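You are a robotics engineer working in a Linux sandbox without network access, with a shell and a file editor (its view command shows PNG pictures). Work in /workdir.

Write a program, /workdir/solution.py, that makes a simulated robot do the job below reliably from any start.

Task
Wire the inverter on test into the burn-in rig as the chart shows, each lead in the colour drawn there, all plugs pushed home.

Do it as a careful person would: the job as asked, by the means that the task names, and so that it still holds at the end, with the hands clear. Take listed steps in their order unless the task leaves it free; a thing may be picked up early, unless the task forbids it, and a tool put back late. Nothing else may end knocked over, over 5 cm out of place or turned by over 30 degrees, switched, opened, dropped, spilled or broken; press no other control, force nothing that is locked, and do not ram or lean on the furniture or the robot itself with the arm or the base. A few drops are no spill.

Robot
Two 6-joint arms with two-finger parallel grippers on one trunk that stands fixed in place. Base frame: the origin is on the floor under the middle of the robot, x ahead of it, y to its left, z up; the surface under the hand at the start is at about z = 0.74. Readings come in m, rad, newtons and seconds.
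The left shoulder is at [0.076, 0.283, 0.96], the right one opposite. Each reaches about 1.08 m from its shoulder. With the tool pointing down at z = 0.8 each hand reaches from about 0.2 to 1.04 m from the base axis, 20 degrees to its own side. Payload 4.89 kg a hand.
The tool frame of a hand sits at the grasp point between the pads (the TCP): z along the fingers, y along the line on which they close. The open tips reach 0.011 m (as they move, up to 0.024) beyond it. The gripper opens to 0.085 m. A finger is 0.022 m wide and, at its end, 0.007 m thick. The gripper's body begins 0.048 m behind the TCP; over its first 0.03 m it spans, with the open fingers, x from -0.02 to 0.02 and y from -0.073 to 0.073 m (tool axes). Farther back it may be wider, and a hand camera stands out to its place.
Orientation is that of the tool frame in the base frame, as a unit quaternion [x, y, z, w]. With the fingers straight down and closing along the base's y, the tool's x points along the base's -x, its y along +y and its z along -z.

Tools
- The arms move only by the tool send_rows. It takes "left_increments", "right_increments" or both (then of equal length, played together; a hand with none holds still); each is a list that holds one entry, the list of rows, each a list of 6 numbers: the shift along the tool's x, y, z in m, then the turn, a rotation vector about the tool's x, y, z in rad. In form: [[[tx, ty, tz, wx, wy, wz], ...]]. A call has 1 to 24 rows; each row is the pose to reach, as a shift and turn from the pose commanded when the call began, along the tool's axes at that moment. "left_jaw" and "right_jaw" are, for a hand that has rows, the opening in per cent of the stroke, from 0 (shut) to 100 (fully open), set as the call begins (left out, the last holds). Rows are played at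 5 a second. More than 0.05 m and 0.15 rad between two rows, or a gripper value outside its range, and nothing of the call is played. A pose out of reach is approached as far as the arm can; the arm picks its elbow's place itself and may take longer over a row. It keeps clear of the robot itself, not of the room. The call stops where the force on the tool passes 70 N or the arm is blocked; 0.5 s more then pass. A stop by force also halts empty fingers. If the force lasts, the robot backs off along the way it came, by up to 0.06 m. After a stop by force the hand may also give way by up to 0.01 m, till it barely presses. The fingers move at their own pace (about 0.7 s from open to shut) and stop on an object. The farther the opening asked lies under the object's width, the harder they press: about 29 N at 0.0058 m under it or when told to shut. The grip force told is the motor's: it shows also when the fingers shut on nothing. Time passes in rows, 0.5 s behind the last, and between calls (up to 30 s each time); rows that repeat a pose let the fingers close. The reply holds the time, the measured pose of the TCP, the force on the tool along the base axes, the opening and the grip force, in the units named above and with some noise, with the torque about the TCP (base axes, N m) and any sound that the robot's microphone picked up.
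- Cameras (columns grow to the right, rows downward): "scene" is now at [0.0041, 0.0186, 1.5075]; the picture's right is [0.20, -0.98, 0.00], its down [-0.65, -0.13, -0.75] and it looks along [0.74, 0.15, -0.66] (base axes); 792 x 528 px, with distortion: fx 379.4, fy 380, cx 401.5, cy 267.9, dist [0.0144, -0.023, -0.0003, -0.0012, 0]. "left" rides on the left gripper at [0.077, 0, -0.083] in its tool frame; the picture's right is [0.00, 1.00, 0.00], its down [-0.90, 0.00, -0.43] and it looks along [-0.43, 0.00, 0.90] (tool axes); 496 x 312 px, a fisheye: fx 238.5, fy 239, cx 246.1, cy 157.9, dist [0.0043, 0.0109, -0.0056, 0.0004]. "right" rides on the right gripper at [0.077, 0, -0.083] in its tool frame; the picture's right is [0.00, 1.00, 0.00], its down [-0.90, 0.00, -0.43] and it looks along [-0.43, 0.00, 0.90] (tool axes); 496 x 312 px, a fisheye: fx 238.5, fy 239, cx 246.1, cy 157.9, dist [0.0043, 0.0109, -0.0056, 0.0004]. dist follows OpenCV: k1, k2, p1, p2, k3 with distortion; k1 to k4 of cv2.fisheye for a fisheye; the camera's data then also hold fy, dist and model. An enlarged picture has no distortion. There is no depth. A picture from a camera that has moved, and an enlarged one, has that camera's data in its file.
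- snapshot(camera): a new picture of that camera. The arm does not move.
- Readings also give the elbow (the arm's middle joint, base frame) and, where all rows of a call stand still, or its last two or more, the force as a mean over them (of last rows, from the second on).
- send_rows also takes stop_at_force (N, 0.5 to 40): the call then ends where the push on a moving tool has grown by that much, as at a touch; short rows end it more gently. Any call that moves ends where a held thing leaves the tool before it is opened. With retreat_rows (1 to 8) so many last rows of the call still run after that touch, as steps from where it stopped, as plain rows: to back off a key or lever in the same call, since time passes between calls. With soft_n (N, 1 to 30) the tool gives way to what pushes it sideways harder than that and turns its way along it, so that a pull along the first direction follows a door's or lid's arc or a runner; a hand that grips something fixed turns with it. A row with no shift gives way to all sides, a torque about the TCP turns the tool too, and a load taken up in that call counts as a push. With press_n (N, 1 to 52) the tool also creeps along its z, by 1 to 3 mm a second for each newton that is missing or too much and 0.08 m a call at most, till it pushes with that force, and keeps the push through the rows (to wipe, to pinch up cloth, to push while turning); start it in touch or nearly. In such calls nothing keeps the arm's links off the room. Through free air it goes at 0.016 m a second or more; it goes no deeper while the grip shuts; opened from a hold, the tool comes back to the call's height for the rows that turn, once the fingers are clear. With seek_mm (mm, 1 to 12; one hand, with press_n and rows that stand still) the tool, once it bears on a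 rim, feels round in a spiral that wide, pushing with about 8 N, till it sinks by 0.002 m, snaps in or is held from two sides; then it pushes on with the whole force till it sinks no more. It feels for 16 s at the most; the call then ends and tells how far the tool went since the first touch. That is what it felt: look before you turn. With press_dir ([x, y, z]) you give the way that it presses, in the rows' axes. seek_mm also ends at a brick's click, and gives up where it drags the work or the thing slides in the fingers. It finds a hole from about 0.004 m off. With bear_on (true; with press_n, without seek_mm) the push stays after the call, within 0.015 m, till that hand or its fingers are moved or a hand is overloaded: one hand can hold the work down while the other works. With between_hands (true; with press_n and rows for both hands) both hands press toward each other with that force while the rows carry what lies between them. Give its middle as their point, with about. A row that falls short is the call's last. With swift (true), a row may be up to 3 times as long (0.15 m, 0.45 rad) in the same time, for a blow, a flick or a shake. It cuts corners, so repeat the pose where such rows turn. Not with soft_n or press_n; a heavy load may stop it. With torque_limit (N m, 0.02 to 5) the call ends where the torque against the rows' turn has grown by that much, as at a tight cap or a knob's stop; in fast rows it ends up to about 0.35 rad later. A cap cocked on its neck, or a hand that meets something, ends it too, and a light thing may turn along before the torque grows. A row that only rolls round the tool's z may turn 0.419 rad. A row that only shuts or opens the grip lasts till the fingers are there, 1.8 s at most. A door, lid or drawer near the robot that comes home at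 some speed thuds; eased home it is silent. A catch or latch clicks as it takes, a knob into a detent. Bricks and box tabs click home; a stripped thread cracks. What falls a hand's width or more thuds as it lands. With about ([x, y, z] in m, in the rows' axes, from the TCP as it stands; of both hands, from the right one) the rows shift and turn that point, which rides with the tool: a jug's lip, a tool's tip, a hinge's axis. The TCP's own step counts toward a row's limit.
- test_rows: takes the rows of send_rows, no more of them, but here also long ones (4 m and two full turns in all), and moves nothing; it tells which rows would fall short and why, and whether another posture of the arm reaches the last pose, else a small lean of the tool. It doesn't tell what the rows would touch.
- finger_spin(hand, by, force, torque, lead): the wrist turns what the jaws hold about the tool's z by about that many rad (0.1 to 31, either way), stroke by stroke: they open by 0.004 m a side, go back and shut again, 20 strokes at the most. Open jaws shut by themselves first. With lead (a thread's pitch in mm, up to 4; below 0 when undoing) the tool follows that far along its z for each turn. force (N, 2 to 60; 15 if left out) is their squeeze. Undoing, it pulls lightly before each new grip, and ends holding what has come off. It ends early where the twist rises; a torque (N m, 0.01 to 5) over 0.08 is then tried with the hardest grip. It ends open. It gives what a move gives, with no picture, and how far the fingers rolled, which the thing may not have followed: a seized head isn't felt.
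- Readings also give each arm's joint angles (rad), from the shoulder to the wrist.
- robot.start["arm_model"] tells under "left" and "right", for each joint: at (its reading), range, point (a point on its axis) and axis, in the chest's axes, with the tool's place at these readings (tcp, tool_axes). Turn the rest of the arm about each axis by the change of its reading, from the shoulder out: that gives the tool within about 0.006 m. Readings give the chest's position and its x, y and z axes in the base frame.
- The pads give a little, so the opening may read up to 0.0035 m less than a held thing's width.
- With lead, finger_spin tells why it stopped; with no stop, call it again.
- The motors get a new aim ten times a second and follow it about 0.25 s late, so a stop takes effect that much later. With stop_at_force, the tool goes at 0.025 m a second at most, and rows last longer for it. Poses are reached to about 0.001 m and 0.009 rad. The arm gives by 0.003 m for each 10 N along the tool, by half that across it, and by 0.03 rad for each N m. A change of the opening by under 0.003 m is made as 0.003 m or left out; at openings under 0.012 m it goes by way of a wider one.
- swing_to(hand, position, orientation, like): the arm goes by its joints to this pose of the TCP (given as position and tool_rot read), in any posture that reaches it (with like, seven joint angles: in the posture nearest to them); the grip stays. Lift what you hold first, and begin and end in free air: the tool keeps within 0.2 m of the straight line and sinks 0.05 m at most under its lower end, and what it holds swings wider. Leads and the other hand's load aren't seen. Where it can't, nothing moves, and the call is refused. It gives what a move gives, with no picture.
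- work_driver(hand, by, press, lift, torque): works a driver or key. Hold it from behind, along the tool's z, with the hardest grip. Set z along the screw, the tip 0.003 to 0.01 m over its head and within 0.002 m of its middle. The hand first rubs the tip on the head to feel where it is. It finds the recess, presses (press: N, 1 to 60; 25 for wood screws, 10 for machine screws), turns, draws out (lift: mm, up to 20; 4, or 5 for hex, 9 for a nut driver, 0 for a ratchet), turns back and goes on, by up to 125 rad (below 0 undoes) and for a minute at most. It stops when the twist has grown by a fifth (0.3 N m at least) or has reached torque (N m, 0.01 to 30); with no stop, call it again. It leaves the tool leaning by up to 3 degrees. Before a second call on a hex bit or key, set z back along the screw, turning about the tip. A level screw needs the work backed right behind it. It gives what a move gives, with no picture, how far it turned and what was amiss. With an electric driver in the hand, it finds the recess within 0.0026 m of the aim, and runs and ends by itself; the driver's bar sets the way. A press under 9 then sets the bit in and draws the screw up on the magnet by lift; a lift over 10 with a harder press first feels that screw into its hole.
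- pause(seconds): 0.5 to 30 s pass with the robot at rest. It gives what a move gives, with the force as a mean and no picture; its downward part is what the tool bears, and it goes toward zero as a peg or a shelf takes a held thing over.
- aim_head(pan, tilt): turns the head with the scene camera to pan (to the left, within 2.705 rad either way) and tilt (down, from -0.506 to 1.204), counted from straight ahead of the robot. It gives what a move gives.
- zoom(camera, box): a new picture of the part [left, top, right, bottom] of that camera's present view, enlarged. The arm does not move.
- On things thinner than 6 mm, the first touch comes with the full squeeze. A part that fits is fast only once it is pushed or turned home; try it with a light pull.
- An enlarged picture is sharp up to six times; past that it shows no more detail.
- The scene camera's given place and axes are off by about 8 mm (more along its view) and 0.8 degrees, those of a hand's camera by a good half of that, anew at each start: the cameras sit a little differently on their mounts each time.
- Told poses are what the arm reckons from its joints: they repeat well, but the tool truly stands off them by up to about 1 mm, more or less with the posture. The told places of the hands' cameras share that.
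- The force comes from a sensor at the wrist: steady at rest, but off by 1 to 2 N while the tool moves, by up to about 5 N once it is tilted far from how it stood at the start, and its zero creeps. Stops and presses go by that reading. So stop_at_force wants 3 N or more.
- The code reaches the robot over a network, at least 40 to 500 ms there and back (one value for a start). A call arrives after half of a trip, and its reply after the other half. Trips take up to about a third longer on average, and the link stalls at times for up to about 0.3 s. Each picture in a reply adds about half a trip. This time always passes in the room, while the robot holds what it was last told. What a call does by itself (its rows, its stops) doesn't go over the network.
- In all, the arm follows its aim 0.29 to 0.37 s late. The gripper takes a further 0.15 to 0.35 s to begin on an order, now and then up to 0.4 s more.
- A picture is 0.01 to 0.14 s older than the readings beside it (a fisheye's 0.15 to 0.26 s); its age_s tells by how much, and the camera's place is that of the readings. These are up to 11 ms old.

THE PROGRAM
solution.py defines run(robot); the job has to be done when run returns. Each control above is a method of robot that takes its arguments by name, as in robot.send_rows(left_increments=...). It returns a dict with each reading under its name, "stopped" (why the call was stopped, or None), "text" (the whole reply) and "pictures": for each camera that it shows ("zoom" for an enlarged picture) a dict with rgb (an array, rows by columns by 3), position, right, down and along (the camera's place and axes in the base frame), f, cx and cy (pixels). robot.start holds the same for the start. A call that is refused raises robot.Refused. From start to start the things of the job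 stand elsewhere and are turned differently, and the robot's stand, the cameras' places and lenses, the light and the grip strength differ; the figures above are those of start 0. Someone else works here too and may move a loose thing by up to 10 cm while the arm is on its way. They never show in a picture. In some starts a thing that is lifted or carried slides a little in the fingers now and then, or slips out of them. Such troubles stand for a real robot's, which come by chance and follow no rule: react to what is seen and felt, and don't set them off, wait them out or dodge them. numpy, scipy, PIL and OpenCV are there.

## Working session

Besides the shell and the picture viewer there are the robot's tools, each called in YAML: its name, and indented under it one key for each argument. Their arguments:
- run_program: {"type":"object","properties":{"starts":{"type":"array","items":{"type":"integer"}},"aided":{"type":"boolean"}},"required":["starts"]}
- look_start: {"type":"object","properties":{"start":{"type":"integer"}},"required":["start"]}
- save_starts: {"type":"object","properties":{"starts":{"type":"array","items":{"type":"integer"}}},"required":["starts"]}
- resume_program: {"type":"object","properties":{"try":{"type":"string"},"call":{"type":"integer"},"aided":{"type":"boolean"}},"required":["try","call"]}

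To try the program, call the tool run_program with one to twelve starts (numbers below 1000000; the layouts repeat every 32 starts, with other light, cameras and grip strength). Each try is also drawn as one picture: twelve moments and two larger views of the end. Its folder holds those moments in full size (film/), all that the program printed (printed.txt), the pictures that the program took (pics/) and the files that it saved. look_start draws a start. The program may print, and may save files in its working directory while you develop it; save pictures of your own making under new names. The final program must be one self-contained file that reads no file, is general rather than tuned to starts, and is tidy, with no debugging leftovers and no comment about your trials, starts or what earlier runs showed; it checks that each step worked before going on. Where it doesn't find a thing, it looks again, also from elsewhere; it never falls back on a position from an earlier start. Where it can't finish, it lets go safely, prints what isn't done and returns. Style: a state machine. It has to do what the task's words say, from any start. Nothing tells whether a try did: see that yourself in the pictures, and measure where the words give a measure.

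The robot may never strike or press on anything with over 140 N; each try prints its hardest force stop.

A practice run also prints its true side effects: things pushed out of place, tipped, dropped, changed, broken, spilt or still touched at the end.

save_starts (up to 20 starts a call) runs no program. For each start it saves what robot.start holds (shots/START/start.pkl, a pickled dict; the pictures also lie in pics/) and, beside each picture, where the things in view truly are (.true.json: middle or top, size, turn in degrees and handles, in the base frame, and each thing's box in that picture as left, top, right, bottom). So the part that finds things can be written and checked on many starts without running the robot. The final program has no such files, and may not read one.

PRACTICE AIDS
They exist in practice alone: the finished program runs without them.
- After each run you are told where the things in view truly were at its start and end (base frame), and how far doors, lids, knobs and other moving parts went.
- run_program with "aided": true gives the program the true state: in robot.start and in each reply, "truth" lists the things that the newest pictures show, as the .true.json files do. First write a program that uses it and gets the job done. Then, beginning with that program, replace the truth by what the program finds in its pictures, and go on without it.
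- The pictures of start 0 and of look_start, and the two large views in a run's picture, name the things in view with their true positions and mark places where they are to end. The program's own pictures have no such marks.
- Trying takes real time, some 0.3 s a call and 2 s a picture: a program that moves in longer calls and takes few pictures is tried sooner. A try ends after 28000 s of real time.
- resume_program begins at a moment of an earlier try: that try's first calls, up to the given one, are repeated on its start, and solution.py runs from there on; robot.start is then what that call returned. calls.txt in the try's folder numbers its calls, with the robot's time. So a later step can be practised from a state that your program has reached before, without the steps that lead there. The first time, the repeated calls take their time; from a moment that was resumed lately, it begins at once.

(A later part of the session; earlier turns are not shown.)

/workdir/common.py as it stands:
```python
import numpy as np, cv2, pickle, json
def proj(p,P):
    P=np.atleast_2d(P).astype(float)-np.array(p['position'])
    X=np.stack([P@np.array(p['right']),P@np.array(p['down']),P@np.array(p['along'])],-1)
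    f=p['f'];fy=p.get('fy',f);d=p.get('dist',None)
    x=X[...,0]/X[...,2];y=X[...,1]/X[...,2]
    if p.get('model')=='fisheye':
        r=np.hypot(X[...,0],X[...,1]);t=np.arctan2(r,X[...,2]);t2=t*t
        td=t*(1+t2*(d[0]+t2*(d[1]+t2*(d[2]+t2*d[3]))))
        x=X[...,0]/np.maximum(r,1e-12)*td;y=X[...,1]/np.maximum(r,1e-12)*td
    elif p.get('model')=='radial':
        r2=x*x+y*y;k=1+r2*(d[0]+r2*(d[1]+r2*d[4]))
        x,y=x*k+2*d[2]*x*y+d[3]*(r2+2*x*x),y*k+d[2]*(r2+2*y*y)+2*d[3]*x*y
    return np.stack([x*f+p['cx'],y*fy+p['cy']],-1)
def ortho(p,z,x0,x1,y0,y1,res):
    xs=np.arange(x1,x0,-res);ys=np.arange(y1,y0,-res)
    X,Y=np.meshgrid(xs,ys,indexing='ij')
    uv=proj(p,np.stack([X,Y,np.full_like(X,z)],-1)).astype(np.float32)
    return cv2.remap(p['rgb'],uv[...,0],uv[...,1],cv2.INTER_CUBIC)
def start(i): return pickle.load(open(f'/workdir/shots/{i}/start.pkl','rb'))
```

View /workdir/v/o0.png

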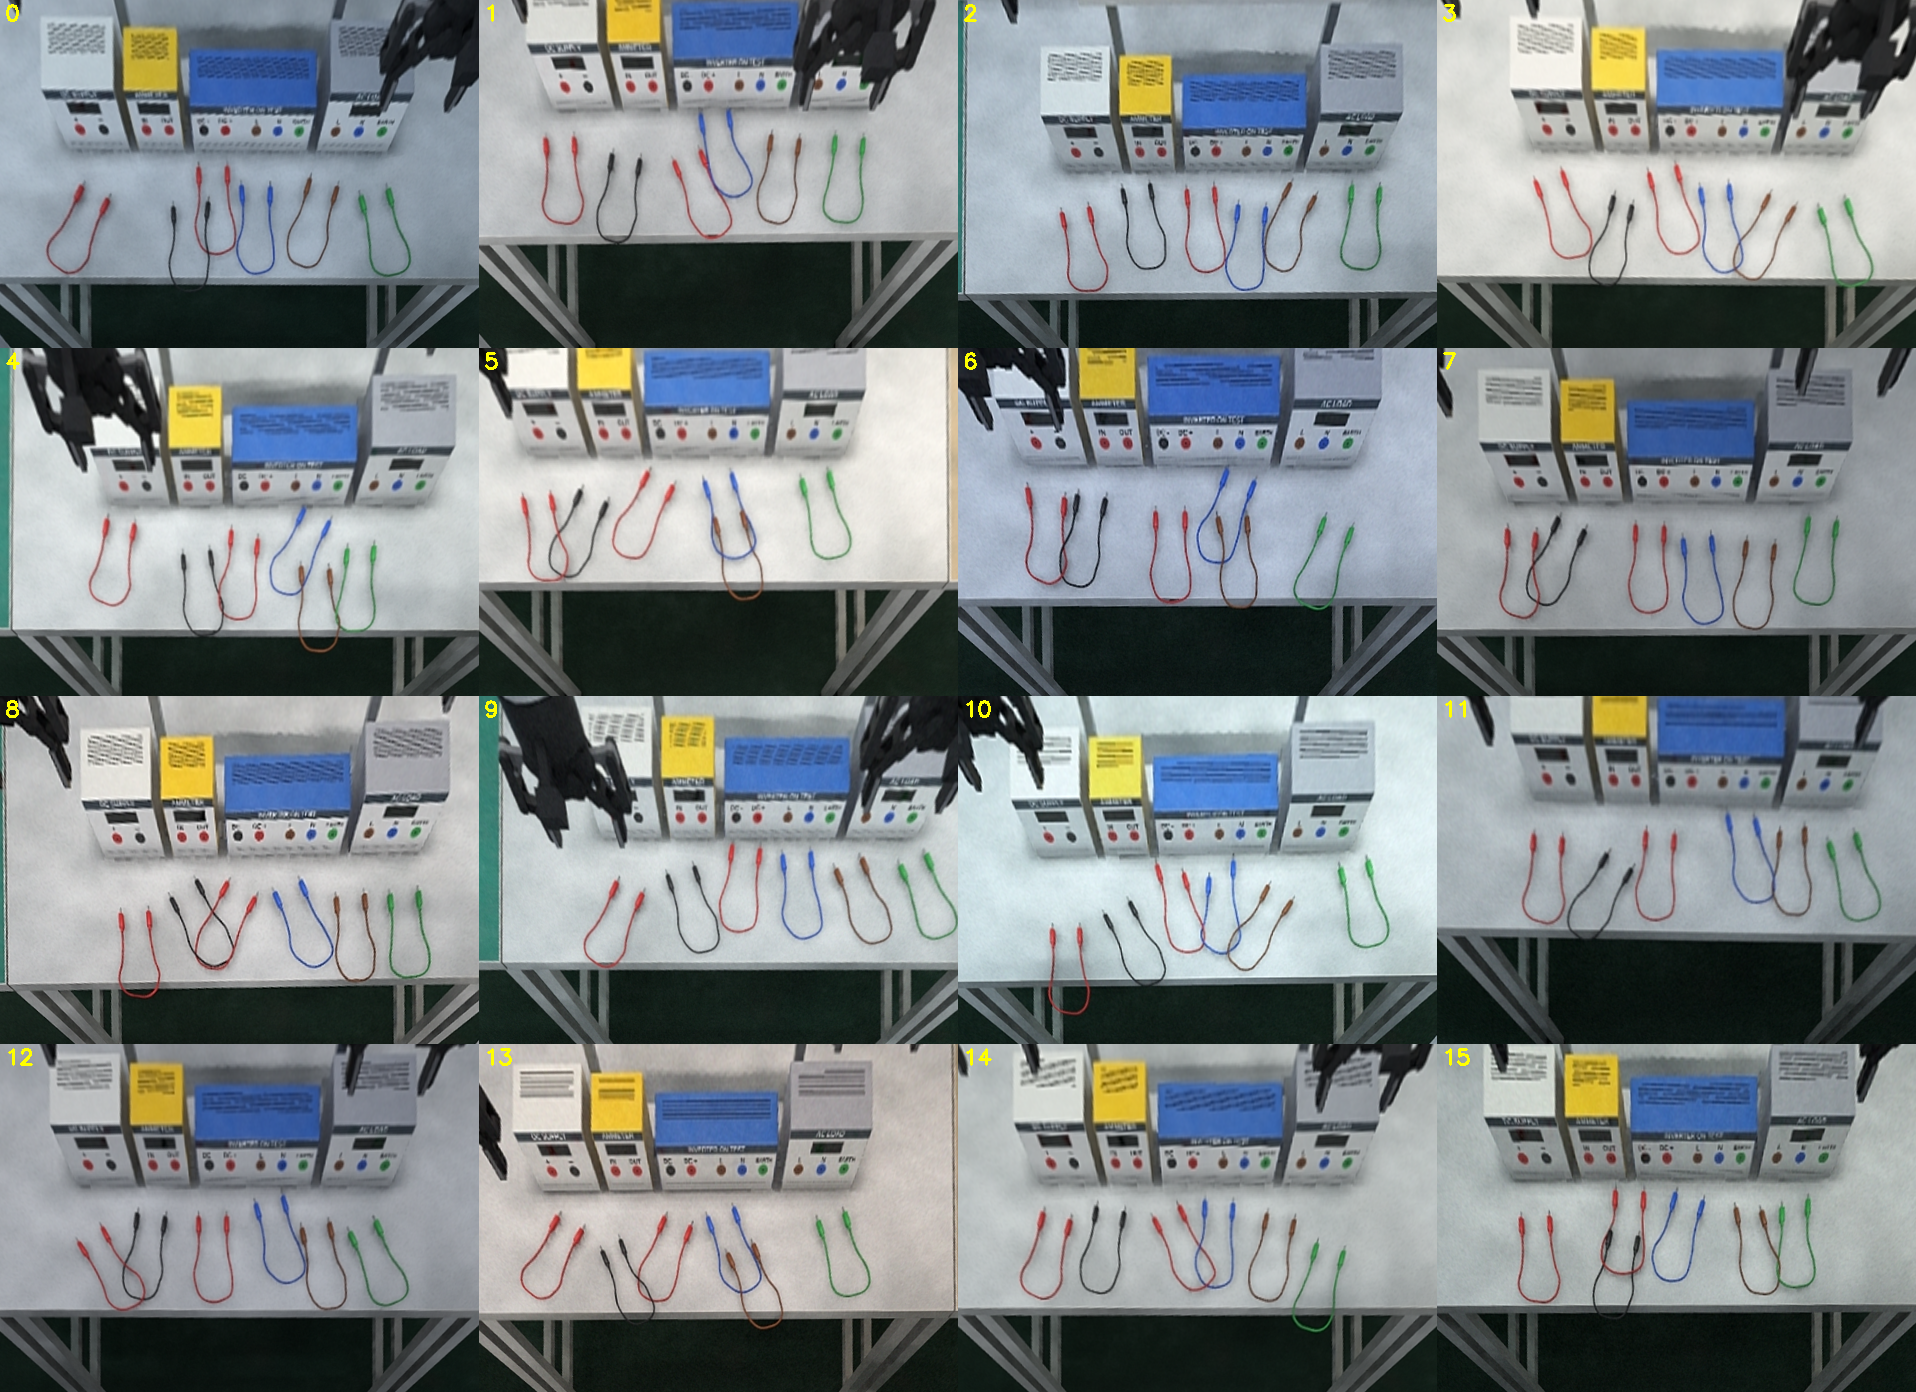

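View /workdir/v/o1.png

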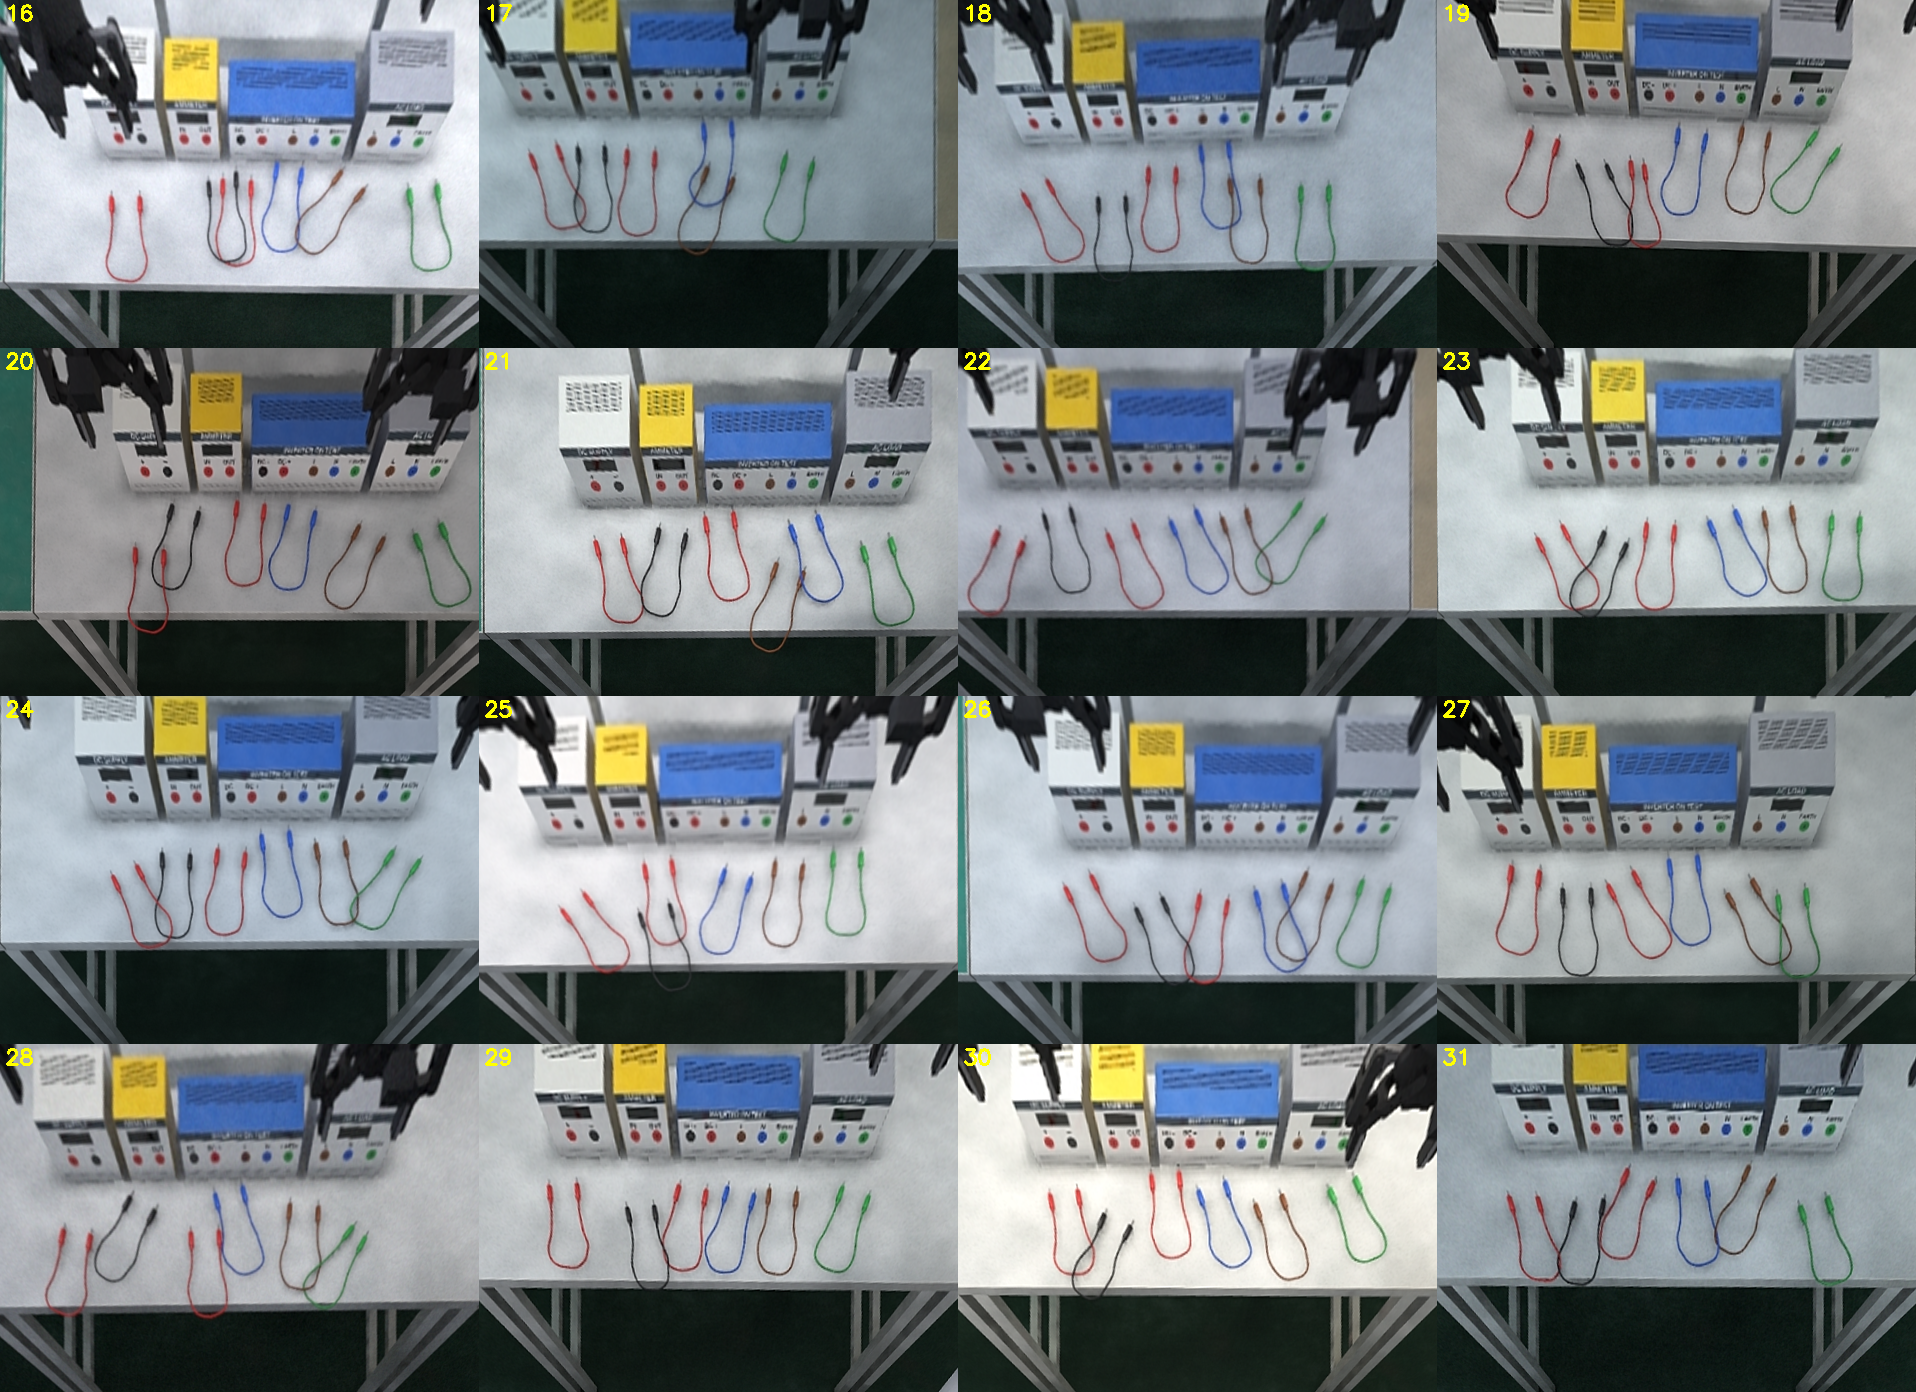

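```bash
cd /workdir && python3 - <<'E'
from common import *
from PIL import Image
rows=[]
for r in range(8):
    row=[]
    for c in range(4):
        i=r*4+c; p=start(i)['pictures']['scene']
        rgb=p['rgb'].astype(float)
        hsv=cv2.cvtColor(p['rgb'],cv2.COLOR_RGB2HSV)
        m=((hsv[...,0]>18)&(hsv[...,0]<35)&(hsv[...,1]>150)&(hsv[...,2]>90)).astype(np.uint8)
        m[:,:200]=0;m[:,600:]=0
        n,l,st,ce=cv2.connectedComponentsWithStats(m); k=1+np.argmax(st[1:,4]); u,v=ce[k].astype(int)
        im=Image.fromarray(p['rgb']).crop((u-70,v-125,u+210,v-15)).resize((476,187),Image.LANCZOS)
        row.append(np.array(im))
    rows.append(np.hstack(row))
Image.fromarray(np.vstack(rows)).save('v/a.png')
E
cat > solution.py <<'E'
import numpy as np, pickle, os, time
from scipy.spatial.transform import Rotation as Rot

def pose(r,h): return np.array(r[h+'_position']), Rot.from_quat(r[h+'_tool_rot']).as_matrix()
def orient(tilt,yaw=0):
    return Rot.from_euler('z',yaw).as_matrix()@Rot.from_euler('y',-tilt).as_matrix()@np.diag([-1.,1,-1])
class B:
    def __init__(s,robot): s.robot=robot; s.r=robot.start; s.log=[]
    def call(s,name,**k):
        t=time.time()
        r=getattr(s.robot,name)(**k)
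        print(name,{a:b for a,b in k.items() if 'incr' not in a},'real',round(time.time()-t,2),list(r.get('pictures',{}) or {}));print(r['text'])
        s.log.append((name,k,r))
        if 'left_position' in r: s.r=r
        return r
    def move(s,h,p,R,jaw=None,step=0.04,**k):
        p0,R0=pose(s.r,h)
        d=R0.T@(np.array(p)-p0); w=Rot.from_matrix(R0.T@R).as_rotvec()
        n=int(max(1,np.ceil(np.linalg.norm(d)/step),np.ceil(np.linalg.norm(w)/0.12)))
        rows=[[*(d*i/n),*(w*i/n)] for i in range(1,n+1)]
        k[h+'_increments']=[[list(map(float,x)) for x in rows]]
        if jaw is not None:k[h+'_jaw']=jaw
        return s.call('send_rows',**k)
def run(robot):
    print(os.getcwd(), os.listdir('.'), dir(robot))
    b=B(robot)
    b.call('aim_head',pan=0.0,tilt=0.72)
    b.move('right',[0.55,-0.45,1.0],orient(0.0))
    b.move('left',[0.62,0.3,0.95],orient(0.4))
    b.move('left',[0.68,0.18,0.82],orient(0.4),jaw=30)
    b.call('snapshot',camera='left')
    b.call('zoom',camera='left',box=[124,78,372,234])
    b.call('zoom',camera='left',box=[200,180,283,232])
    b.call('zoom',camera='left',box=[200,150,300,250])
    b.call('snapshot',camera='scene')
    b.call('zoom',camera='scene',box=[260,180,520,350])
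    b.move('left',[0.62,0.45,1.0],orient(0.0))
    b.call('zoom',camera='scene',box=[260,180,520,350])
    b.call('zoom',camera='scene',box=[330,220,462,308])
    b.call('zoom',camera='scene',box=[270,70,560,240])
    pickle.dump(b.log,open('log.pkl','wb'))
E
```

```text
(no output)
```

View /workdir/v/a.png

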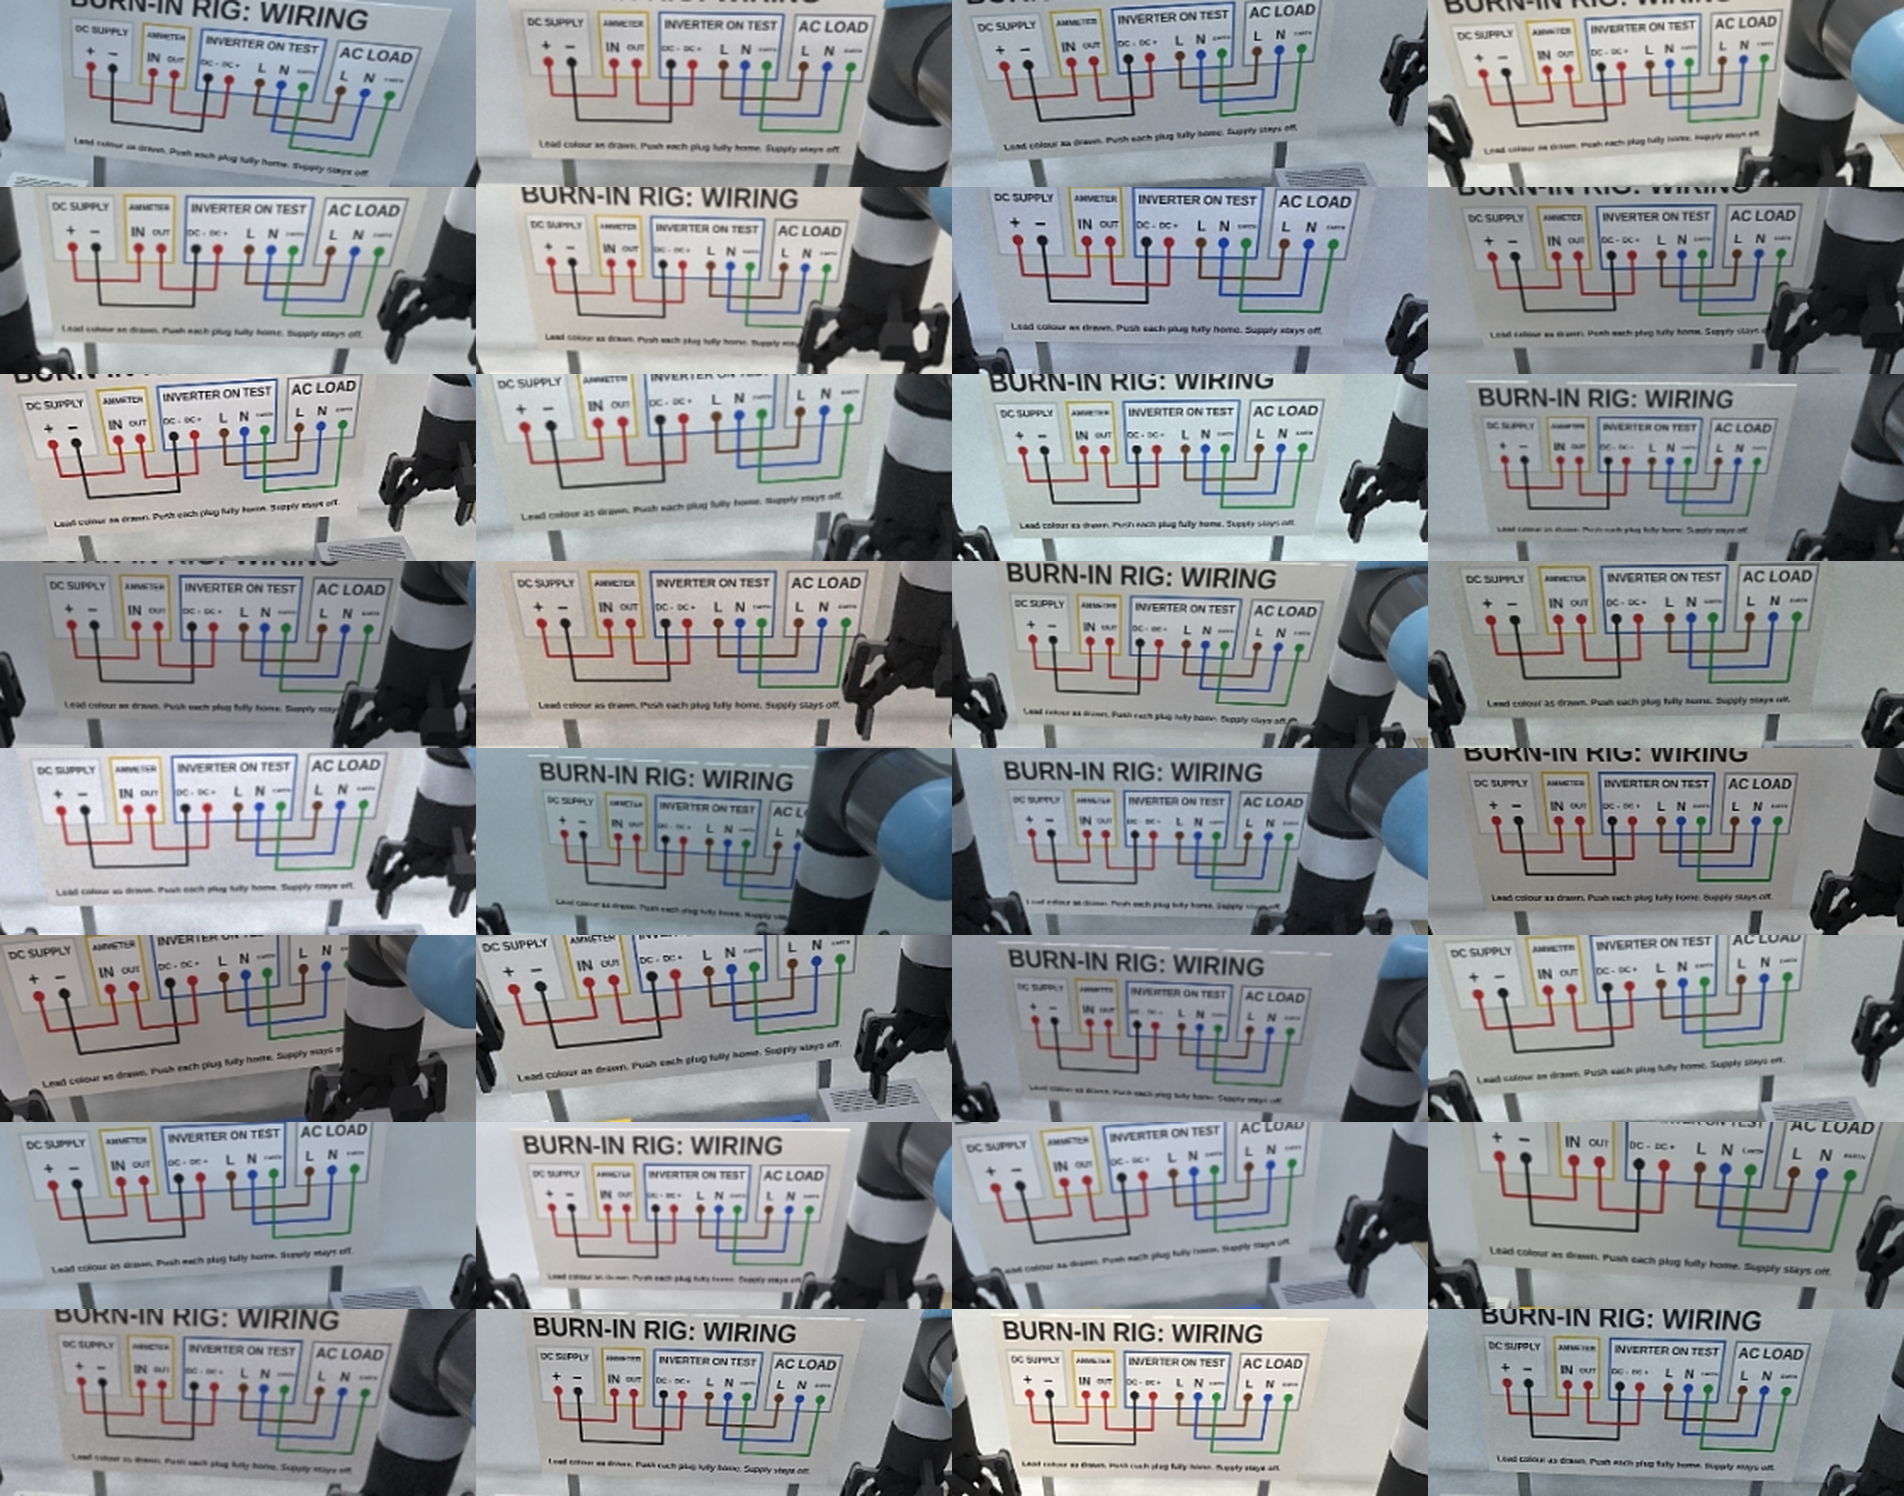

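run_program:
  starts: [0]
  aided: true

```text
start 0: the program ran to its end; ended at 10 s after 14 calls; force stops 0; side effects: none; picture: runs/003_start0/film.png
truly, at the start (base frame, m): red test lead middle [0.571, 0.361, 0.743]; red banana plug middle [0.684, 0.341, 0.746], turned -116.0 degrees; red banana plug middle [0.656, 0.284, 0.746], turned -116.0 degrees; black test lead middle [0.533, 0.096, 0.744]; black banana plug middle [0.637, 0.132, 0.746], turned -88.0 degrees; black banana plug middle [0.648, 0.056, 0.746], turned -97.0 degrees; red test lead middle [0.616, 0.039, 0.743]; red banana plug middle [0.724, 0.075, 0.746], turned -89.0 degrees; red banana plug middle [0.727, 0.011, 0.746], turned -89.0 degrees; brown test lead middle [0.587, -0.172, 0.743]; brown banana plug middle [0.702, -0.171, 0.746], turned -106.0 degrees; brown banana plug middle [0.685, -0.232, 0.746], turned -106.0 degrees; blue test lead middle [0.573, -0.053, 0.743]; blue banana plug middle [0.685, -0.021, 0.746], turned -86.0 degrees; blue banana plug middle [0.682, -0.085, 0.746], turned -91.0 degrees; green test lead middle [0.566, -0.353, 0.743]
truly, at the end (base frame, m): red test lead middle [0.571, 0.361, 0.743]; red banana plug middle [0.684, 0.341, 0.746], turned -116.0 degrees; red banana plug middle [0.656, 0.284, 0.746], turned -116.0 degrees; black test lead middle [0.533, 0.096, 0.744]; black banana plug middle [0.637, 0.132, 0.746], turned -88.0 degrees; black banana plug middle [0.648, 0.056, 0.746], turned -97.0 degrees; red test lead middle [0.616, 0.039, 0.743]; red banana plug middle [0.724, 0.075, 0.746], turned -89.0 degrees; red banana plug middle [0.727, 0.011, 0.746], turned -89.0 degrees; brown test lead middle [0.587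, -0.172, 0.743]; brown banana plug middle [0.702, -0.171, 0.746], turned -106.0 degrees; brown banana plug middle [0.685, -0.232, 0.746], turned -106.0 degrees; blue test lead middle [0.573, -0.053, 0.743]; blue banana plug middle [0.685, -0.021, 0.746], turned -86.0 degrees; blue banana plug middle [0.682, -0.085, 0.746], turned -91.0 degrees; green test lead middle [0.566, -0.353, 0.743]
, 0.3, 0.2]
left_wrist_torque: [-0.02, 0.1, -0.05]
left_width: 0.0256
left_gripper_force: 0.0
left_joint angles: [0.195, 0.578, 0.0, 1.913, 2.882, 1.648, 0.182]
left_elbow: [0.2858, 0.3681, 1.316]
right_position: [0.5495, -0.4503, 0.9997]
right_tool_rot: [0.0, 1.0, 0.0, 0.0]
right_ft_force: [0.3, 0.0, 0.5]
right_wrist_torque: [0.0, 0.03, 0.01]
right_width: 0.0851
right_gripper_force: 0.1
right_joint angles: [-0.339, 0.016, 0.0, 1.929, 1.944, 1.571, -0.339]
right_elbow: [0.069, -0.4163, 1.385]
left joints allow a turn about the tool's z of: [3.142, -2.793]
chest position: [0.0002, -0.0001, 0.9599]
chest axes: [[1.0, -0.0001, -0.0001], [0.0001, 1.0, 0.0001], [0.0001, -0.0001, 1.0]]
head pan, tilt: [0.0, 0.721]
snapshot {'camera': 'left'} real 1.0 ['left']
taken
zoom {'camera': 'left', 'box': [124, 78, 372, 234]} real 0.65 ['zoom']
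1.75 times; it has an f, cx and cy of its own
zoom {'camera': 'left', 'box': [200, 180, 283, 232]} real 0.58 ['zoom']
5.72 times; it has an f, cx and cy of its own
zoom {'camera': 'left', 'box': [200, 150, 300, 250]} real 0.62 ['zoom']
4.64 times; it has an f, cx and cy of its own
snapshot {'camera': 'scene'} real 0.84 ['scene']
taken
zoom {'camera': 'scene', 'box': [260, 180, 520, 350]} real 0.61 ['zoom']
3.05 times; it has an f, cx and cy of its own
send_rows {} real 1.73 []
clock: 9.2
left_position: [0.6204, 0.4506, 1.0001]
left_tool_rot: [-0.001, 1.0, -0.004, 0.002]
left_ft_force: [0.4, -0.3, -0.4]
left_wrist_torque: [0.03, 0.05, 0.0]
left_width: 0.0256
left_gripper_force: 0.2
left_joint angles: [-0.3, 0.182, 0.0, 1.744, 1.925, 1.56, -0.298]
left_elbow: [0.135, 0.4358, 1.378]
right_position: [0.5495, -0.4501, 0.9997]
right_tool_rot: [0.0, 1.0, 0.0, 0.0]
right_ft_force: [0.3, -0.4, 0.6]
right_wrist_torque: [0.06, 0.04, 0.0]
right_width: 0.0851
right_gripper_force: 0.0
right_joint angles: [-0.339, 0.016, 0.0, 1.929, 1.944, 1.571, -0.339]
right_elbow: [0.069, -0.4163, 1.385]
left joints allow a turn about the tool's z of: [2.618, -3.316]
chest position: [0.0, -0.0001, 0.9599]
chest axes: [[1.0, 0.0001, 0.0], [-0.0001, 1.0, 0.0001], [0.0, -0.0001, 1.0]]
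head pan, tilt: [0.0, 0.721]
zoom {'camera': 'scene', 'box': [260, 180, 520, 350]} real 0.63 ['zoom']
3.05 times; it has an f, cx and cy of its own
zoom {'camera': 'scene', 'box': [330, 220, 462, 308]} real 0.66 ['zoom']
5.96 times; it has an f, cx and cy of its own
zoom {'camera': 'scene', 'box': [270, 70, 560, 240]} real 0.84 ['zoom']
2.73 times; it has an f, cx and cy of its own
```

```bash
cd /workdir && ls -R runs/003_start0 | head -60; head -c 3500 runs/003_start0/printed.txt; cat runs/003_start0/calls.txt; cat runs/003_start0/pics/*zoom*.json | head -c 1500
```

```text
runs/003_start0:
calls.txt
film
film.png
log.pkl
pics
printed.txt
solution.py

runs/003_start0/film:
00_0s.png
01_0s.png
02_6s.png
03_6s.png
04_6s.png
05_6s.png
06_7s.png
07_7s.png
08_7s.png
09_7s.png
10_10s.png
11_10s.png

runs/003_start0/pics:
000_left.json
000_left.png
000_right.json
000_right.png
000_scene.json
000_scene.png
006_left.json
006_left.png
007_zoom.json
007_zoom.png
008_zoom.json
008_zoom.png
009_zoom.json
009_zoom.png
010_scene.json
010_scene.png
011_zoom.json
011_zoom.png
013_zoom.json
013_zoom.png
014_zoom.json
014_zoom.png
015_zoom.json
015_zoom.png
/workdir/runs/003_start0 ['.link', 'solution.py', 'printed.txt', 'pics'] ['Refused', '__class__', '__copy__', '__deepcopy__', '__delattr__', '__dict__', '__dir__', '__doc__', '__eq__', '__firstlineno__', '__format__', '__ge__', '__getattr__', '__getattribute__', '__getstate__', '__gt__', '__hash__', '__init__', '__init_subclass__', '__le__', '__lt__', '__module__', '__ne__', '__new__', '__reduce__', '__reduce_ex__', '__repr__', '__setattr__', '__sizeof__', '__static_attributes__', '__str__', '__subclasshook__', '__weakref__', '_answer', '_n', 'start']
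aim_head {'pan': 0.0, 'tilt': 0.72} real 0.81 []
clock: 1.2
left_position: [0.7137, 0.362, 1.0167]
left_tool_rot: [0.0, 1.0, 0.001, 0.001]
left_ft_force: [0.1, 0.4, 0.1]
left_wrist_torque: [-0.05, 0.01, 0.0]
left_width: 0.0851
left_gripper_force: 0.1
left_joint angles: [-0.117, 0.391, 0.0, 1.424, 1.817, 1.571, -0.117]
left_elbow: [0.2208, 0.4319, 1.3529]
right_position: [0.5629, -0.2585, 1.0274]
right_tool_rot: [0.0, 1.0, 0.0, 0.0]
right_ft_force: [-0.1, 0.1, -0.1]
right_wrist_torque: [-0.01, 0.0, 0.01]
right_width: 0.0851
right_gripper_force: 0.0
right_joint angles: [0.054, 0.084, 0.0, 1.782, 1.866, 1.571, 0.054]
right_elbow: [0.095, -0.411, 1.3829]
chest position: [0.0, -0.0, 0.9599]
chest axes: [[1.0, 0.0, 0.0], [0.0, 1.0, 0.0], [0.0, 0.0, 1.0]]
head pan, tilt: [0.0, 0.721]
send_rows {} real 1.19 []
clock: 2.9
left_position: [0.7137, 0.3619, 1.0168]
left_tool_rot: [0.001, 1.0, 0.0, 0.001]
left_ft_force: [-0.3, -0.4, 0.8]
left_wrist_torque: [0.06, -0.04, 0.01]
left_width: 0.0851
left_gripper_force: 0.0
left_joint angles: [-0.117, 0.391, 0.0, 1.424, 1.817, 1.571, -0.117]
left_elbow: [0.2208, 0.4319, 1.3529]
right_position: [0.5491, -0.4498, 1.0001]
right_tool_rot: [0.0, 1.0, 0.002, 0.0]
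right_ft_force: [0.1, -0.4, 0.1]
right_wrist_torque: [0.04, 0.03, -0.01]
right_width: 0.0851
right_gripper_force: 0.0
right_joint angles: [-0.34, 0.016, 0.0, 1.929, 1.943, 1.567, -0.34]
right_elbow: [0.0681, -0.4159, 1.3849]
right joints allow a turn about the tool's z of: [3.316, -2.618]
chest position: [-0.0001, 0.0001, 0.9599]
chest axes: [[1.0, -0.0001, 0.0001], [0.0001, 1.0, -0.0001], [-0.0001, 0.0001, 1.0]]
head pan, tilt: [0.0, 0.721]
send_rows {} real 1.05 []
clock: 4.3
left_position: [0.6201, 0.2994, 0.9502]
left_tool_rot: [0.0, 0.98, 0.001, 0.199]
left_ft_force: [0.2, -0.8, 0.6]
left_wrist_torque: [0.13, 0.05, 0.01]
left_width: 0.0851
left_gripper_force: 0.1
left_joint angles: [-0.028, 0.152, 0.0, 2.096, 2.651, 1.562, -0.026]
left_elbow: [0.1249, 0.4149, 1.3801]
right_position: [0.5495, -0.4499, 0.9997]
right_tool_rot: [0.0, 1.0, 0.0, 0.0]
right_ft_force: [0.4, -0.6, 0.3]
right_wrist_torque: [0.08, 0.06, 0.0]
right_width: 0.0851
right_gripper_force: 0.1
right_joint angles: [-0.339, 0.016, 0.0, 1.929, 1.944, 1.571, -0.339]
right_elbow: [0.069, -0.4163, 1.385]
left joints allow a turn about the tool's z of: [2.967, -2.967]
chest position: [0.0, -0.0, 0.9599]
chest axes: [[1.0, 0.0001, 0.0], [-0.0001, 1.0, 0.0], [0.0, 0.0, 1.0]]
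head pan, tilt: [0.0, 0.721]
send_rows {'left_jaw': 30} real 1.26 []
clock: 6.1
left_position: [0.6795, 0.1801, 0.8193]
left_tool_rot: [-0.001, 0.98, 0.001, 0.198]
left_ft_force: [0.7, 0.3, 0.2]
left_wrist_torque: [-0.02, 0.1, -0.05]
left_width: 0.0256
left_gripper_force: 0.0
left_joint angles: [0.195, 0.578, 0.0, 1.913, 2.882, 1.648, 0.182]
left_elbow: [0.2858, 0.3681, 1.316]
right_position: [0.5495, -0.4503, 0.9997]
right_tool_rot: [0.0, 1.0, 0.0, 0.0]
right_ft_force: [0.31 1.2 s aim_head
2 2.9 s send_rows
3 4.3 s send_rows
4 6.1 s send_rows
5 6.1 s snapshot
6 6.2 s zoom
7 6.3 s zoom
8 6.5 s zoom
9 6.6 s snapshot
10 6.7 s zoom
11 9.2 s send_rows
12 9.2 s zoom
13 9.3 s zoom
14 9.5 s zoom
{"position": [0.5762, 0.1797, 0.8663], "right": [-0.0026, 1.0, -0.0011], "down": [0.6659, 0.0025, 0.746], "along": [0.746, 0.0012, -0.6659], "f": 416.2, "cx": 243.2, "cy": 252.0, "age_s": 0.186}{"position": [0.5763, 0.1797, 0.8662], "right": [-0.0027, 1.0, -0.0013], "down": [0.6659, 0.0028, 0.746], "along": [0.746, 0.0011, -0.6659], "f": 1365.0, "cx": 275.6, "cy": -36.8, "age_s": 0.173}{"position": [0.5763, 0.1797, 0.866], "right": [-0.003, 1.0, -0.0015], "down": [0.666, 0.0031, 0.746], "along": [0.746, 0.0012, -0.666], "f": 1107.5, "cx": 227.7, "cy": 37.9, "age_s": 0.173}{"position": [0.0061, -0.0001, 1.5075], "right": [-0.0004, -1.0, 0.0], "down": [-0.6596, 0.0003, -0.7516], "along": [0.7516, -0.0003, -0.6596], "f": 1157.7, "cx": 430.4, "cy": 270.6, "age_s": 0.087}{"position": [0.006, 0.0, 1.5075], "right": [-0.0003, -1.0, 0.0], "down": [-0.6596, 0.0001, -0.7516], "along": [0.7516, -0.0002, -0.6596], "f": 1157.7, "cx": 430.4, "cy": 270.6, "age_s": 0.1}{"position": [0.0061, 0.0001, 1.5075], "right": [-0.0002, -1.0, 0.0001], "down": [-0.6596, 0.0001, -0.7516], "along": [0.7516, -0.0002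, -0.6596], "f": 2261.5, "cx": 428.3, "cy": 285.0, "age_s": 0.1}{"position": [0.006, -0.0001, 1.5075], "right": [-0.0003, -1.0, -0.0001], "down": [-0.6596, 0.0002, -0.7516], "along": [0.7516, -0.0002, -0.6596], "f": 1037.4, "cx": 358.5, "cy": 569.5, "age_s": 0.087}
```

```bash
cd /workdir && cat > mont.py <<'E'
import sys
from PIL import Image, ImageDraw
def mont(files,out,W=1600,scale=1):
    ims=[Image.open(f).convert('RGB') for f in files]
    ims=[i.resize((int(i.width*scale),int(i.height*scale)),Image.LANCZOS) for i in ims]
    x=y=h=0;pos=[]
    for i in ims:
        if x+i.width>W and x>0:x=0;y+=h;h=0
        pos.append((x,y));x+=i.width;h=max(h,i.height)
    o=Image.new('RGB',(max(p[0]+i.width for p,i in zip(pos,ims)),y+h))
    for p,i,f in zip(pos,ims,files):
        o.paste(i,p);ImageDraw.Draw(o).text((p[0]+3,p[1]+3),f.split('/')[-1][:-4],fill=(255,255,0))
    o.save(out)
if __name__=='__main__': mont(sys.argv[3:],'/workdir/v/a.png',int(sys.argv[1]),float(sys.argv[2]))
E
python3 mont.py 2000 1 runs/003_start0/pics/0{06,07,08,09,10,11,13,14}*.png; python3 -c "
import pickle
L=pickle.load(open('runs/003_start0/log.pkl','rb'))
for n,k,r in L[3:7]:
    print(n,list(r), [(c,p['rgb'].shape) for c,p in r['pictures'].items()])
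print(L[4][2]['truth'])
"
```

```text
send_rows ['stopped', 'text', 'clock', 'left_position', 'left_tool_rot', 'left_ft_force', 'left_wrist_torque', 'left_width', 'left_gripper_force', 'left_joint angles', 'left_elbow', 'right_position', 'right_tool_rot', 'right_ft_force', 'right_wrist_torque', 'right_width', 'right_gripper_force', 'right_joint angles', 'right_elbow', "left joints allow a turn about the tool's z of", 'chest position', 'chest axes', 'head pan, tilt', 'truth', 'pictures'] []
snapshot ['stopped', 'text', 'taken', 'truth', 'pictures'] [('left', (312, 496, 3))]
zoom ['stopped', 'text', '1.75 times; it has an f, cx and cy of its own', 'truth', 'pictures'] [('zoom', (496, 496, 3))]
zoom ['stopped', 'text', '5.72 times; it has an f, cx and cy of its own', 'truth', 'pictures'] [('zoom', (496, 496, 3))]
[{'name': 'red test lead', 'centre': [0.571, 0.361, 0.743], 'corners': [[0.66, 0.353, 0.746], [0.543, 0.415, 0.742], [0.509, 0.355, 0.742], [0.632, 0.296, 0.746]], 'top_z': 0.746}, {'name': 'red banana plug', 'centre': [0.684, 0.341, 0.746], 'size': [0.012, 0.012, 0.056], 'yaw': -116.0, 'tilt': 90, 'foot_top_z': [0.74, 0.752]}, {'name': 'red banana plug', 'centre': [0.656, 0.284, 0.746], 'size': [0.012, 0.012, 0.056], 'yaw': -116.0, 'tilt': 90, 'foot_top_z': [0.74, 0.752]}, {'name': 'black test lead', 'centre': [0.533, 0.096, 0.744], 'corners': [[0.621, 0.059, 0.746], [0.61, 0.132, 0.746], [0.474, 0.124, 0.741], [0.48, 0.065, 0.743]], 'top_z': 0.746}, {'name': 'black banana plug', 'centre': [0.637, 0.132, 0.746], 'size': [0.012, 0.012, 0.056], 'yaw': -88.0, 'tilt': 90, 'foot_top_z': [0.74, 0.752]}, {'name': 'black banana plug', 'centre': [0.648, 0.056, 0.746], 'size': [0.012, 0.012, 0.056], 'yaw': -97.0, 'tilt': 90, 'foot_top_z': [0.739, 0.753]}, {'name': 'red test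 lead', 'centre': [0.616, 0.039, 0.743], 'corners': [[0.7, 0.011, 0.746], [0.697, 0.075, 0.746], [0.56, 0.066, 0.742], [0.563, 0.002, 0.742]], 'top_z': 0.746}, {'name': 'red banana plug', 'centre': [0.724, 0.075, 0.746], 'size': [0.012, 0.012, 0.056], 'yaw': -89.0, 'tilt': 90, 'foot_top_z': [0.74, 0.752]}, {'name': 'red banana plug', 'centre': [0.727, 0.011, 0.746], 'size': [0.012, 0.012, 0.056], 'yaw': -89.0, 'tilt': 90, 'foot_top_z': [0.74, 0.752]}, {'name': 'brown test lead', 'centre': [0.587, -0.172, 0.743], 'corners': [[0.676, -0.164, 0.746], [0.538, -0.131, 0.742], [0.525, -0.185, 0.742], [0.659, -0.225, 0.746]], 'top_z': 0.746}, {'name': 'brown banana plug', 'centre': [0.702, -0.171, 0.746], 'size': [0.012, 0.012, 0.056], 'yaw': -106.0, 'tilt': 90, 'foot_top_z': [0.74, 0.752]}, {'name': 'brown banana plug', 'centre': [0.685, -0.232, 0.746], 'size': [0.012, 0.012, 0.056], 'yaw': -106.0, 'tilt': 90, 'foot_top_z': [0.74, 0.752]}, {'name': 'blue test lead', 'centre': [0.573, -0.053, 0.743], 'corners': [[0.655, -0.084, 0.746], [0.658, -0.023, 0.746], [0.516, -0.027, 0.742], [0.518, -0.086, 0.742]], 'top_z': 0.746}, {'name': 'blue banana plug', 'centre': [0.685, -0.021, 0.746], 'size': [0.012, 0.012, 0.056], 'yaw': -86.0, 'tilt': 90, 'foot_top_z': [0.74, 0.752]}, {'name': 'blue banana plug', 'centre': [0.682, -0.085, 0.746], 'size': [0.012, 0.012, 0.056], 'yaw': -91.0, 'tilt': 90, 'foot_top_z': [0.74, 0.752]}, {'name': 'green test lead', 'centre': [0.566, -0.353, 0.743], 'corners': [[0.654, -0.362, 0.746], [0.638, -0.3, 0.746], [0.509, -0.33, 0.742], [0.523, -0.399, 0.742]], 'top_z': 0.746}]
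```

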